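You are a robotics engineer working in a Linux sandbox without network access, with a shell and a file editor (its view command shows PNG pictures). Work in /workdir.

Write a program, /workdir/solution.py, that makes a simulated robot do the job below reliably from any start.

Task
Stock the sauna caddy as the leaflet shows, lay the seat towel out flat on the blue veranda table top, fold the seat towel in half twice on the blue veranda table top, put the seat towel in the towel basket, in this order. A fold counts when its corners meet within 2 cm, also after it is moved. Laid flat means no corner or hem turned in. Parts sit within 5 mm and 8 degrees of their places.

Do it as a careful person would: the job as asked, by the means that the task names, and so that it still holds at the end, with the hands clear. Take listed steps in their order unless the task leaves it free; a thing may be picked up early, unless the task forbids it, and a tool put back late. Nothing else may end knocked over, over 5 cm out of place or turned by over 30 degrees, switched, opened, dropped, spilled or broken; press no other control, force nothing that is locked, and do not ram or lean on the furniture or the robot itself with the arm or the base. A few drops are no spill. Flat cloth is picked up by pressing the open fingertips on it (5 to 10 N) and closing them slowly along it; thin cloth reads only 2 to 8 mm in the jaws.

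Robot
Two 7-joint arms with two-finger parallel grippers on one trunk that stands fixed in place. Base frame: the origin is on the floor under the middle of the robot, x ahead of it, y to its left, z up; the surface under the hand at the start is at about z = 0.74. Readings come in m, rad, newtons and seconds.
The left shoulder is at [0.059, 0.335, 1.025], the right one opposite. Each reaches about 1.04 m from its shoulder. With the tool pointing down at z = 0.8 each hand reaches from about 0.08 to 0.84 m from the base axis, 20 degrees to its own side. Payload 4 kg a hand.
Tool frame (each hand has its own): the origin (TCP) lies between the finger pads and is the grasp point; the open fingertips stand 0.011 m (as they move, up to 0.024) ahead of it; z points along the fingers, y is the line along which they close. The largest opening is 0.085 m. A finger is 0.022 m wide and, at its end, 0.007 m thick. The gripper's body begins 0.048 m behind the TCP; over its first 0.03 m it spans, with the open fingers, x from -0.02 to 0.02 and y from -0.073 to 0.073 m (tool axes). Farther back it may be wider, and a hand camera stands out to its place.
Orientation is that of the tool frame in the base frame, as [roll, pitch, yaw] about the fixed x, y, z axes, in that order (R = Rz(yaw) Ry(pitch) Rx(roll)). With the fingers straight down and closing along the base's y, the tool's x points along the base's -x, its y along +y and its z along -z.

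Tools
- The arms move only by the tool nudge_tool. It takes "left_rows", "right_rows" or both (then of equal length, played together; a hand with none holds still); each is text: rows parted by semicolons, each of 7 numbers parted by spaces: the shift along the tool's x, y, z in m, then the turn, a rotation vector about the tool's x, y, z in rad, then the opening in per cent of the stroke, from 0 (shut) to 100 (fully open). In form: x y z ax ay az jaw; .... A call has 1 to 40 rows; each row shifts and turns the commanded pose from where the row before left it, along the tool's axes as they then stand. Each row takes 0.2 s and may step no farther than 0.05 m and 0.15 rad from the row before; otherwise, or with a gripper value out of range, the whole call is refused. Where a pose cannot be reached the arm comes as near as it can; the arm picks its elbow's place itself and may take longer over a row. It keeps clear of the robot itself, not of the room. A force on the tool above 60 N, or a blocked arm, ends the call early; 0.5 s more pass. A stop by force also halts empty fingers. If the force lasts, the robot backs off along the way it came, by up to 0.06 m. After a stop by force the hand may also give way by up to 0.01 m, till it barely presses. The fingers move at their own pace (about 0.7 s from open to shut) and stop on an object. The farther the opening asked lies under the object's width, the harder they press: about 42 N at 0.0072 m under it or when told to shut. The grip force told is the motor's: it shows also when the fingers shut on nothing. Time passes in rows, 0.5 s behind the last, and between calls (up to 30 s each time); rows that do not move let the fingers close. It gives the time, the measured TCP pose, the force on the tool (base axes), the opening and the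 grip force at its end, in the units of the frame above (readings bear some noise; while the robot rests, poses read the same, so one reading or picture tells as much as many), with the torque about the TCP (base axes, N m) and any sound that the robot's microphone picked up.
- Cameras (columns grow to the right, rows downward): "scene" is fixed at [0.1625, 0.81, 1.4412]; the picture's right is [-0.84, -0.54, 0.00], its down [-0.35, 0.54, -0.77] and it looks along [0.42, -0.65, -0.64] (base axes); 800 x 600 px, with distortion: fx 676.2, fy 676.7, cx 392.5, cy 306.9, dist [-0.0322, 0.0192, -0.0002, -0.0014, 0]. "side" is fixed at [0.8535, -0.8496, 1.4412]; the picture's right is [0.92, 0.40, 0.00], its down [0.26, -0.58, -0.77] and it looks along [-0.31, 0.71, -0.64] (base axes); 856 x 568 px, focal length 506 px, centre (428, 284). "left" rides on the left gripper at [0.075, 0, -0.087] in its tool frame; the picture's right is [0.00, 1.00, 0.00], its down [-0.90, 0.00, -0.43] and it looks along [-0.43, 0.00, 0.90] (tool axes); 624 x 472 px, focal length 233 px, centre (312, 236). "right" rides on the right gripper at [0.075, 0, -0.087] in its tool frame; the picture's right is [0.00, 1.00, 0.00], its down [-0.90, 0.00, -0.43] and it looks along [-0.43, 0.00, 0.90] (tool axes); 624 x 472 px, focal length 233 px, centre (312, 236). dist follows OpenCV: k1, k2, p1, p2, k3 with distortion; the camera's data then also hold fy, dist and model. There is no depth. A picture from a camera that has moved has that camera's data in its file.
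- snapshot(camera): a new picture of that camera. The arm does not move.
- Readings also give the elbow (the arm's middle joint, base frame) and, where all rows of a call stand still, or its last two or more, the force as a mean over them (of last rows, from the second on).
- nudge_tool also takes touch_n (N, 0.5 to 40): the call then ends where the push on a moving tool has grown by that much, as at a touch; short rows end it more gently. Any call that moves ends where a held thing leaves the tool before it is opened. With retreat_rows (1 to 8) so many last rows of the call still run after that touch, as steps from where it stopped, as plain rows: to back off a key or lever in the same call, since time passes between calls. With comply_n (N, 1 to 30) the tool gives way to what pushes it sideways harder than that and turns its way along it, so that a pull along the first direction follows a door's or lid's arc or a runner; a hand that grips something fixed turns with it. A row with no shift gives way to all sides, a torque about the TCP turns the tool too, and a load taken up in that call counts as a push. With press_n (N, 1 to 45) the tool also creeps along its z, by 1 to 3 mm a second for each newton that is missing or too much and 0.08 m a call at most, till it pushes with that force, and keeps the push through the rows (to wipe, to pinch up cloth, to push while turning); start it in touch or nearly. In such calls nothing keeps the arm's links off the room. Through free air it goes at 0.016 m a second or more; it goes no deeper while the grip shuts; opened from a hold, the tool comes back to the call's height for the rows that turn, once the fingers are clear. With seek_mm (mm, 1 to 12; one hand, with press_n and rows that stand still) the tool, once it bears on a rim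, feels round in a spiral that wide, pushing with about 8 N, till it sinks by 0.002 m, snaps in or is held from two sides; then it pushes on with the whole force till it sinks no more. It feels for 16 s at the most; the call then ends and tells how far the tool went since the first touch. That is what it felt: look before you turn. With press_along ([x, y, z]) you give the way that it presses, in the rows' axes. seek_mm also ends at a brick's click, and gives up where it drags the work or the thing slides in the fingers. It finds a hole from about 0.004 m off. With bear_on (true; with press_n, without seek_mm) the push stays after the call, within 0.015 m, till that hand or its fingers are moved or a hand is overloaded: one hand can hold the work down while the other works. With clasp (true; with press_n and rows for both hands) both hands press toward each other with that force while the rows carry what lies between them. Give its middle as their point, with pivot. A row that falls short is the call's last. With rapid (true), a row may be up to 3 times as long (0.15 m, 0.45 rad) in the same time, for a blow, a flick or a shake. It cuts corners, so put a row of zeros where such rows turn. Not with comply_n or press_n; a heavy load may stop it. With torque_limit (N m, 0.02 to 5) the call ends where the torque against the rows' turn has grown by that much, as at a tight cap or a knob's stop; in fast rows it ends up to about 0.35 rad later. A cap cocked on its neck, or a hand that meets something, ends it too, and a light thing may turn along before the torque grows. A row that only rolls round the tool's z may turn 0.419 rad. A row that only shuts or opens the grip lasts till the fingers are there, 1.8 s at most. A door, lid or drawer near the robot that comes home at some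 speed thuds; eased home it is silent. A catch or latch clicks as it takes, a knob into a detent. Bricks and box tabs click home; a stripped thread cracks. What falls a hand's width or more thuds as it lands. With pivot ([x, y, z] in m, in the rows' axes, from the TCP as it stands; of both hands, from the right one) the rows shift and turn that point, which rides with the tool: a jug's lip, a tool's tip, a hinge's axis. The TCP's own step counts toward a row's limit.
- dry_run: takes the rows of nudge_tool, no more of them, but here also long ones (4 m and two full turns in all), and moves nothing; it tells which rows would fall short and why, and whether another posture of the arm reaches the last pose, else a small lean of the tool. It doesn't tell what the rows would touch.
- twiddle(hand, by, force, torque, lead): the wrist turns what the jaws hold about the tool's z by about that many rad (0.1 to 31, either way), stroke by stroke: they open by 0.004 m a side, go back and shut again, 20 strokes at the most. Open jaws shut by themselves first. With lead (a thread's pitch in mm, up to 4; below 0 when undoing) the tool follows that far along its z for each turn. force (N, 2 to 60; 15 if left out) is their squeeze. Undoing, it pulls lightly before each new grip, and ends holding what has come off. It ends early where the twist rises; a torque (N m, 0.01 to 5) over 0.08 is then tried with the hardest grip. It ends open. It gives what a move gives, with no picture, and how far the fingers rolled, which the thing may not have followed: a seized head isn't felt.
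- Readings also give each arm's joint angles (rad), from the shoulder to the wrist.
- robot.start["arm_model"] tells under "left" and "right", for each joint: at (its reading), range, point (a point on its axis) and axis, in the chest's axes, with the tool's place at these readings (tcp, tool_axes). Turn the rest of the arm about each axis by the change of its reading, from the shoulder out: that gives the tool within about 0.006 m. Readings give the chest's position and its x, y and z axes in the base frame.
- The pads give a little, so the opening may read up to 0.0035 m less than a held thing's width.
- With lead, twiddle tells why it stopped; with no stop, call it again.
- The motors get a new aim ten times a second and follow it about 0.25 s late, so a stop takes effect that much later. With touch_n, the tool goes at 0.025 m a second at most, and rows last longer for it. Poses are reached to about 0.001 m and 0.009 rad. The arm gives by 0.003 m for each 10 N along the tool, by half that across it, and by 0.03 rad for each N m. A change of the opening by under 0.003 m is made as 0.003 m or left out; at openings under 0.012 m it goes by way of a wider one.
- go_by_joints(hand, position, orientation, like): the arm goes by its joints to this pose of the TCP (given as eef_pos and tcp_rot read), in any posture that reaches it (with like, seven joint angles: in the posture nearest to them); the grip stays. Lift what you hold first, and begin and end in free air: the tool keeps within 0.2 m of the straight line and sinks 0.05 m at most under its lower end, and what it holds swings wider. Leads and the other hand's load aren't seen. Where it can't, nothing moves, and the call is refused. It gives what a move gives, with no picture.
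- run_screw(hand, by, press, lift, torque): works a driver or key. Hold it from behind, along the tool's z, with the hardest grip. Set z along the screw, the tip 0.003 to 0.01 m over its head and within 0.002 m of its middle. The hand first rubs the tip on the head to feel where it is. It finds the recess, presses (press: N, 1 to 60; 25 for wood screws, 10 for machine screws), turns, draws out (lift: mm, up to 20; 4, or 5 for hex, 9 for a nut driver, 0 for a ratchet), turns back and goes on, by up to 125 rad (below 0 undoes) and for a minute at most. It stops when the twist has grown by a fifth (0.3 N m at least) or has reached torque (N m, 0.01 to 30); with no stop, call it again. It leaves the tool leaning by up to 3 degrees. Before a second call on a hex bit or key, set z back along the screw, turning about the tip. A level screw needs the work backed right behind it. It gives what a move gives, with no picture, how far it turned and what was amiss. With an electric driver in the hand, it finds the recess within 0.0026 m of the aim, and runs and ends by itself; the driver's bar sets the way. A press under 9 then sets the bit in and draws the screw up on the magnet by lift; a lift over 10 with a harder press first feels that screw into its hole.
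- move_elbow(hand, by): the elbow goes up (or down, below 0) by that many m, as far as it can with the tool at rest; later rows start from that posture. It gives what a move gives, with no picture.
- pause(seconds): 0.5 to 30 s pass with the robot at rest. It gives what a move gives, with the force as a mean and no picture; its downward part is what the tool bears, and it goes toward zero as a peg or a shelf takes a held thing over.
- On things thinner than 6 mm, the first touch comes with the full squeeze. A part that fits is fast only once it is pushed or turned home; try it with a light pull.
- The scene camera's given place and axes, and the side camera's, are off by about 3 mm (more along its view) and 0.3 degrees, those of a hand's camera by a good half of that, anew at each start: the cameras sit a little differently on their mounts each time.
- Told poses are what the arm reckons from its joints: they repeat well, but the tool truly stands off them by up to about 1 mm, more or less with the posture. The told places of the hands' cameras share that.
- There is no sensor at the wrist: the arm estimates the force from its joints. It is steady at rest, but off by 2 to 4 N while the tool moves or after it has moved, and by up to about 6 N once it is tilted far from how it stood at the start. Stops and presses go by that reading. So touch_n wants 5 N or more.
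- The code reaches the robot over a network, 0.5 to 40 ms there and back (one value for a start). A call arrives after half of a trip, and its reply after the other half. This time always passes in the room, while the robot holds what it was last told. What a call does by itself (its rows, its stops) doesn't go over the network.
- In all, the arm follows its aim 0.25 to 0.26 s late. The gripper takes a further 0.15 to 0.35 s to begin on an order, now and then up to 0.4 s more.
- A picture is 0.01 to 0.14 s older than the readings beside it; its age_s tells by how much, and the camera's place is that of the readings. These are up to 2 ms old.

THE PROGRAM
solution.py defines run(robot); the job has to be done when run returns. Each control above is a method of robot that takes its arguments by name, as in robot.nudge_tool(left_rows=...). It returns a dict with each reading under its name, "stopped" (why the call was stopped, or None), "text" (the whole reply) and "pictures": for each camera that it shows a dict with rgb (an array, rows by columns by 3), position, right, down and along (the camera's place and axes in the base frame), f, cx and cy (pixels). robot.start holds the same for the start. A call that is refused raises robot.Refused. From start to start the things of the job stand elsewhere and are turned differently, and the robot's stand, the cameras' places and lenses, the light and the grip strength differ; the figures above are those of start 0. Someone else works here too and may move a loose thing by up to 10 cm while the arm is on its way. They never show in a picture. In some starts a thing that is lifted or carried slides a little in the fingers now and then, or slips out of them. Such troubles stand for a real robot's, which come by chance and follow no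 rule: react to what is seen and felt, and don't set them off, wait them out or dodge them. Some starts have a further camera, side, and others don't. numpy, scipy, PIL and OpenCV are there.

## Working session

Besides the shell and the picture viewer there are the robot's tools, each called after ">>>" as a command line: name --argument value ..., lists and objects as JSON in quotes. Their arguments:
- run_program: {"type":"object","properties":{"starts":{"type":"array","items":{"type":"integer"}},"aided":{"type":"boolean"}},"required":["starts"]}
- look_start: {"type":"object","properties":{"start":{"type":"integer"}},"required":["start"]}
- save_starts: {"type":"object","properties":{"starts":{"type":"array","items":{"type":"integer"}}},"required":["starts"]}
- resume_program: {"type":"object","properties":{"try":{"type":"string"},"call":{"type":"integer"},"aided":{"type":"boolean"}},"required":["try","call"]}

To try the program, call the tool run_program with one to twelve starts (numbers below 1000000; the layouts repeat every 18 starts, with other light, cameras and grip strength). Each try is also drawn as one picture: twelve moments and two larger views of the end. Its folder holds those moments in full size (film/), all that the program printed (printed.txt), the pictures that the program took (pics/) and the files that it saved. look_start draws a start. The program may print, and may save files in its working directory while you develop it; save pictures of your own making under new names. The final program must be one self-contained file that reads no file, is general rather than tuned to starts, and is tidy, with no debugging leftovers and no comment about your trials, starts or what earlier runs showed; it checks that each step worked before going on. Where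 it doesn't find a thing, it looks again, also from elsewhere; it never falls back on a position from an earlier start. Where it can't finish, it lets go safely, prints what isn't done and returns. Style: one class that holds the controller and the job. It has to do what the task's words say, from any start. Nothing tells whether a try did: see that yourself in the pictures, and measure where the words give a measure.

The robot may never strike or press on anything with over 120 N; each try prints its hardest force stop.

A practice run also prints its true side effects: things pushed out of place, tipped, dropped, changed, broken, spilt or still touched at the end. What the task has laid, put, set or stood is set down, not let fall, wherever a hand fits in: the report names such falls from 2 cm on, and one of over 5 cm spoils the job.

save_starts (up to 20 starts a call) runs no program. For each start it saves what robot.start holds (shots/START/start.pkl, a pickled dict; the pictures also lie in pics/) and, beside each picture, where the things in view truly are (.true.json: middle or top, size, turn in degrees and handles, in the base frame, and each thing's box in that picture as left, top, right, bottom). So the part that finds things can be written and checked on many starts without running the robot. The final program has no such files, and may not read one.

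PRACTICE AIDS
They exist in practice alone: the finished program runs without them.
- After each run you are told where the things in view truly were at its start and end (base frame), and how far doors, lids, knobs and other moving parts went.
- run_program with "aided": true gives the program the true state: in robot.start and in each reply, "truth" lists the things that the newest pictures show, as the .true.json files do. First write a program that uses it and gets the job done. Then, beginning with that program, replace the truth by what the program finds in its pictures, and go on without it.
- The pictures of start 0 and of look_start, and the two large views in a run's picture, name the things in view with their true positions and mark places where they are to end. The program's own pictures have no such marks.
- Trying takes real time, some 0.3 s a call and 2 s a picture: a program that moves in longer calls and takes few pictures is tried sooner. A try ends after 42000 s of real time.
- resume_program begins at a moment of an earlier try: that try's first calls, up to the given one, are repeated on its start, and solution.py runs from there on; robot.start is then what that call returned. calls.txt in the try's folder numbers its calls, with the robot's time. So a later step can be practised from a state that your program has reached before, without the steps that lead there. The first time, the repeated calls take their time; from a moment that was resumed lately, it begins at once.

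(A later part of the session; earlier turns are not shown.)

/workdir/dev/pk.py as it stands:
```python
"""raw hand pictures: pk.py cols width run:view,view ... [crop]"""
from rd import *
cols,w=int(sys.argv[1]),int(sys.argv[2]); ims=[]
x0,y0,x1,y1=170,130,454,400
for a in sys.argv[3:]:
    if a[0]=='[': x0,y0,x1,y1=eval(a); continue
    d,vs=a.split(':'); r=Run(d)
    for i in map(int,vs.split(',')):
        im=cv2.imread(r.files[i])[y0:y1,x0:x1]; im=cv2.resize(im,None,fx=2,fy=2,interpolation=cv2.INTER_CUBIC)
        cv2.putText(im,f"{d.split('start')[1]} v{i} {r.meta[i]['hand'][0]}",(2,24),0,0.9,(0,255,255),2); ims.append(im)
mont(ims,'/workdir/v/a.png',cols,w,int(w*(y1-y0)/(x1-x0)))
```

>>> resume_program --try "015_start11" --call 224 --aided true

```text
start 11: the program ran to its end; ended at 483 s after 57 calls; force stops 0; side effects: none; picture: runs/089_start11/film.png
truly, at the start (base frame, m): sauna caddy middle [0.518, 0.431, 0.751], turned -89.0 degrees; brown scent bottle middle [0.473, 0.252, 0.785], turned -10.0 degrees; green scent bottle middle [0.456, 0.054, 0.785], turned 76.0 degrees; grey scent bottle middle [0.583, 0.138, 0.785], turned 20.0 degrees; foot balm pot middle [0.299, 0.191, 0.766], turned 135.0 degrees; round yellow soap middle [0.364, 0.019, 0.758], turned -65.0 degrees; round bath brush middle [0.482, 0.181, 0.773], turned -59.0 degrees; berry cordial can middle [0.591, 0.212, 0.786], turned 46.0 degrees; berry cordial can middle [0.641, -0.006, 0.786], turned 26.0 degrees; seat towel middle [0.446, -0.115, 0.759], its own corners [[0.456, -0.01, 0.741], [0.511, -0.158, 0.741], [0.392, -0.23, 0.742], [0.347, -0.063, 0.756]], 27% lying open; blue veranda table top top [0.62, -0.05, 0.74], turned -90.0 degrees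; towel basket top [0.538, -0.43, 0.745], turned -114.0 degrees; towel basket middle [0.538, -0.43, 0.76], turned -114.0 degrees; sauna caddy leaflet middle [0.83, 0.223, 0.873], turned -95.0 degrees
truly, at the end (base frame, m): sauna caddy middle [0.518, 0.431, 0.751], turned -89.0 degrees; brown scent bottle middle [0.561, 0.468, 0.793], turned -92.0 degrees; green scent bottle middle [0.563, 0.397, 0.793], turned 136.0 degrees; grey scent bottle middle [0.483, 0.466, 0.793], turned 19.0 degrees; foot balm pot middle [0.484, 0.395, 0.774], turned 135.0 degrees; round yellow soap middle [0.405, 0.463, 0.766], turned -65.0 degrees; round bath brush middle [0.407, 0.393, 0.781], turned -59.0 degrees; berry cordial can middle [0.639, 0.399, 0.794], turned 39.0 degrees; berry cordial can middle [0.637, 0.47, 0.794], turned 25.0 degrees; seat towel middle [0.39, -0.074, 0.745], its own corners [[0.302, -0.155, 0.747], [0.32, -0.157, 0.741], [0.311, -0.143, 0.742], [0.315, -0.199, 0.742]], 28% lying open; blue veranda table top top [0.62, -0.05, 0.74], turned -90.0 degrees; towel basket top [0.538, -0.43, 0.745], turned -114.0 degrees; towel basket middle [0.538, -0.43, 0.76], turned -114.0 degrees
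```

```bash
cd /workdir/dev; for r in 089; do tail -n +6 ../runs/${r}_start11/log.txt | cut -c1-200; done; python pk.py 6 260 089_start11:1,2,3,4,5,6,8,9,10,11
```

```text
[0 v-1 t392 r0] VAR {'DO': 'first second', 'LIP2': True, 'ASIDE': 0.005, 'OVER2': 0.0}
[2 v0 t393 r1] T round open 0.99 top 0.751 [[0.32, 0.268, 0.744], [0.321, -0.161, 0.75], [0.653, -0.158, 0.749], [0.655, 0.273, 0.744]]
[2 v0 t393 r1] sheet [ 5. -0. -1.  4.] stray 5.3 area 1.018
[6 v0 t401 r9] level left 0.0002
[7 v0 t403 r15] level right -0.0005
[8 v0 t410 r44] eased [0.0022, 0.0022]
[11 v2 t410 r47] C pinched [[321, 271, 3], [324, -162, 9], [639, -144, 25], [650, 252, 27]] 0.775
[14 v2 t416 r78] C down [[316, 270, 4], [326, -159, 11], [323, -137, 16], [363, 242, 38]] 0.779
[20 v4 t419 r95] C left [[303, 272, 4], [317, -160, 5], [310, -144, 2], [312, 255, 26]] 0.767
[20 v4 t419 r95] iron ['left', 'right'] [0, 0]
[22 v4 t424 r103] level left -0.0006
[23 v4 t426 r112] level right -0.0007
  [27] STOP stopped in row 2 (left hand): the held thing left the tool; the commanded pose is now the measured one
[30 v6 t436 r148] C half [[308, 269, 6], [321, -157, 4], [311, -144, 2], [307, 263, 16]] 0.757
[30 v6 t436 r148] == half [12. 17.]
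[30 v6 t436 r148] AT half 30
[32 v7 t438 r151] T round open 0.51 top 0.757 [[0.308, 0.269, 0.747], [0.321, -0.157, 0.745], [0.311, -0.144, 0.743], [0.307, 0.263, 0.757]]
[32 v7 t438 r151] sheet [3. 2. 4. 0.] stray 5.7 area 1.027
[36 v7 t446 r161] level left 0.0002
[37 v7 t453 r195] eased [0.0029]
[39 v8 t453 r197] C pinched [[314, 276, 7], [322, -153, 5], [312, -141, 3], [316, 274, 8]] 0.777
[42 v8 t460 r240] C down [[329, -106, 13], [321, -154, 0], [311, -141, 1], [333, -137, 29]] 0.802
[47 v9 t464 r258] C left [[313, -154, 11], [320, -157, 0], [311, -144, 1], [319, -192, 0]] 0.785
[47 v9 t464 r258] iron ['left'] [0]
[49 v9 t468 r272] level left -0.0014
  [52] STOP stopped in row 2 (left hand): the held thing left the tool; the commanded pose is now the measured one
[55 v10 t480 r317] C quarter [[302, -155, 6], [320, -157, 0], [311, -143, 1], [315, -199, 1]] 0.764
[55 v10 t480 r317] == quarter 56
[55 v10 t480 r317] AT quarter 55
[57 v11 t483 r320] T round open 0.28 top 0.764 [[0.302, -0.155, 0.747], [0.32, -0.157, 0.741], [0.311, -0.143, 0.742], [0.315, -0.199, 0.742]]
```

View /workdir/v/a.png

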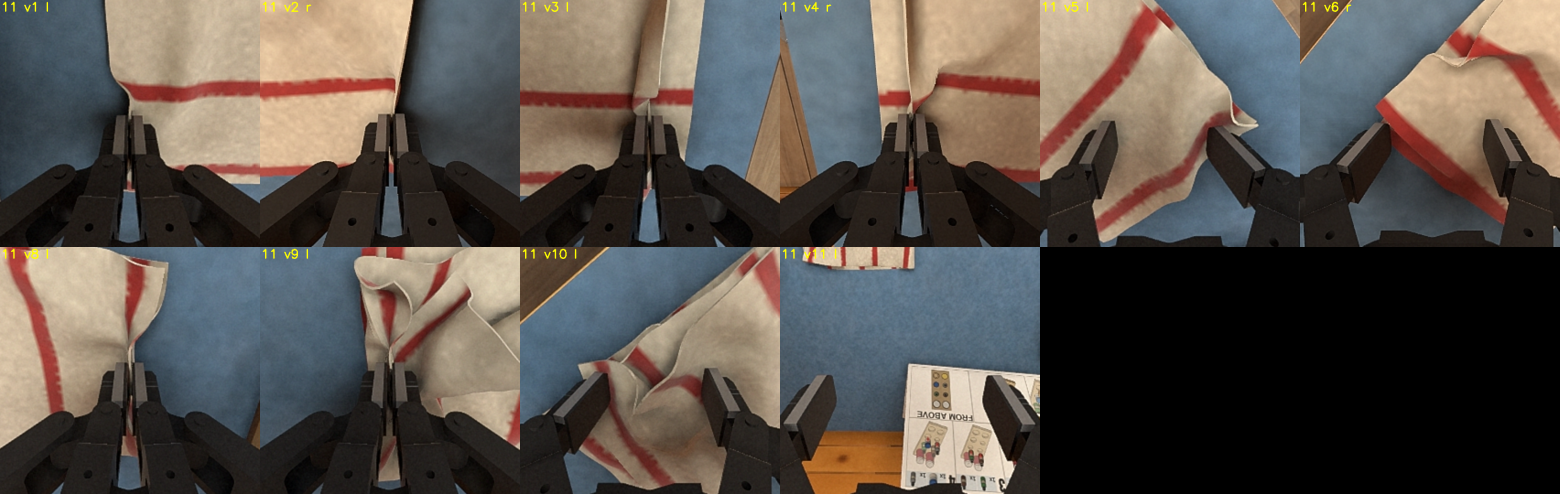

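```bash
cd /workdir; ls; ls dev; wc -l dev/core.py dev/whole.py
```

```text
dev
lg.sh
pics
runs
shots
solution.py
start0
v
__pycache__
air.py
av.py
both.py
c1.py
c2.py
cc.py
core.py
core_012.py
core_032.py
core_037.py
core_040.py
core_051.py
core_053.py
core_078.py
core_083.py
core_084.py
corn.py
count.txt
cp.py
crop.py
devjob.py
ex.py
f2.py
fake.py
geo.py
hp.py
hp2.py
ir1.py
ir10.py
ir11.py
ir12.py
ir13.py
ir14.py
ir15.py
ir16.py
ir17.py
ir18.py
ir2.py
ir3.py
ir4.py
ir5.py
ir6.py
ir7.py
ir8.py
ir9.py
j1.py
j2.py
last.py
layouts.pkl
lays.py
lg.py
lib0.py
mb.py
mont.py
o2.py
part.py
pk.py
rd.py
res.py
rounds.py
sc.py
sc2.py
sidev.py
st.py
story.py
t1.py
t10.py
t11.py
t12.py
t13.py
t14.py
t15.py
t16.py
t17.py
t18.py
t19.py
t2.py
t3.py
t4.py
t5.py
t6.py
t7.py
t8.py
t9.py
ti.py
top.py
tw1.py
tw2.py
tw3.py
variants.txt
whole.py
wv.py
zoom.py
 1585 dev/core.py
   31 dev/whole.py
 1616 total
```

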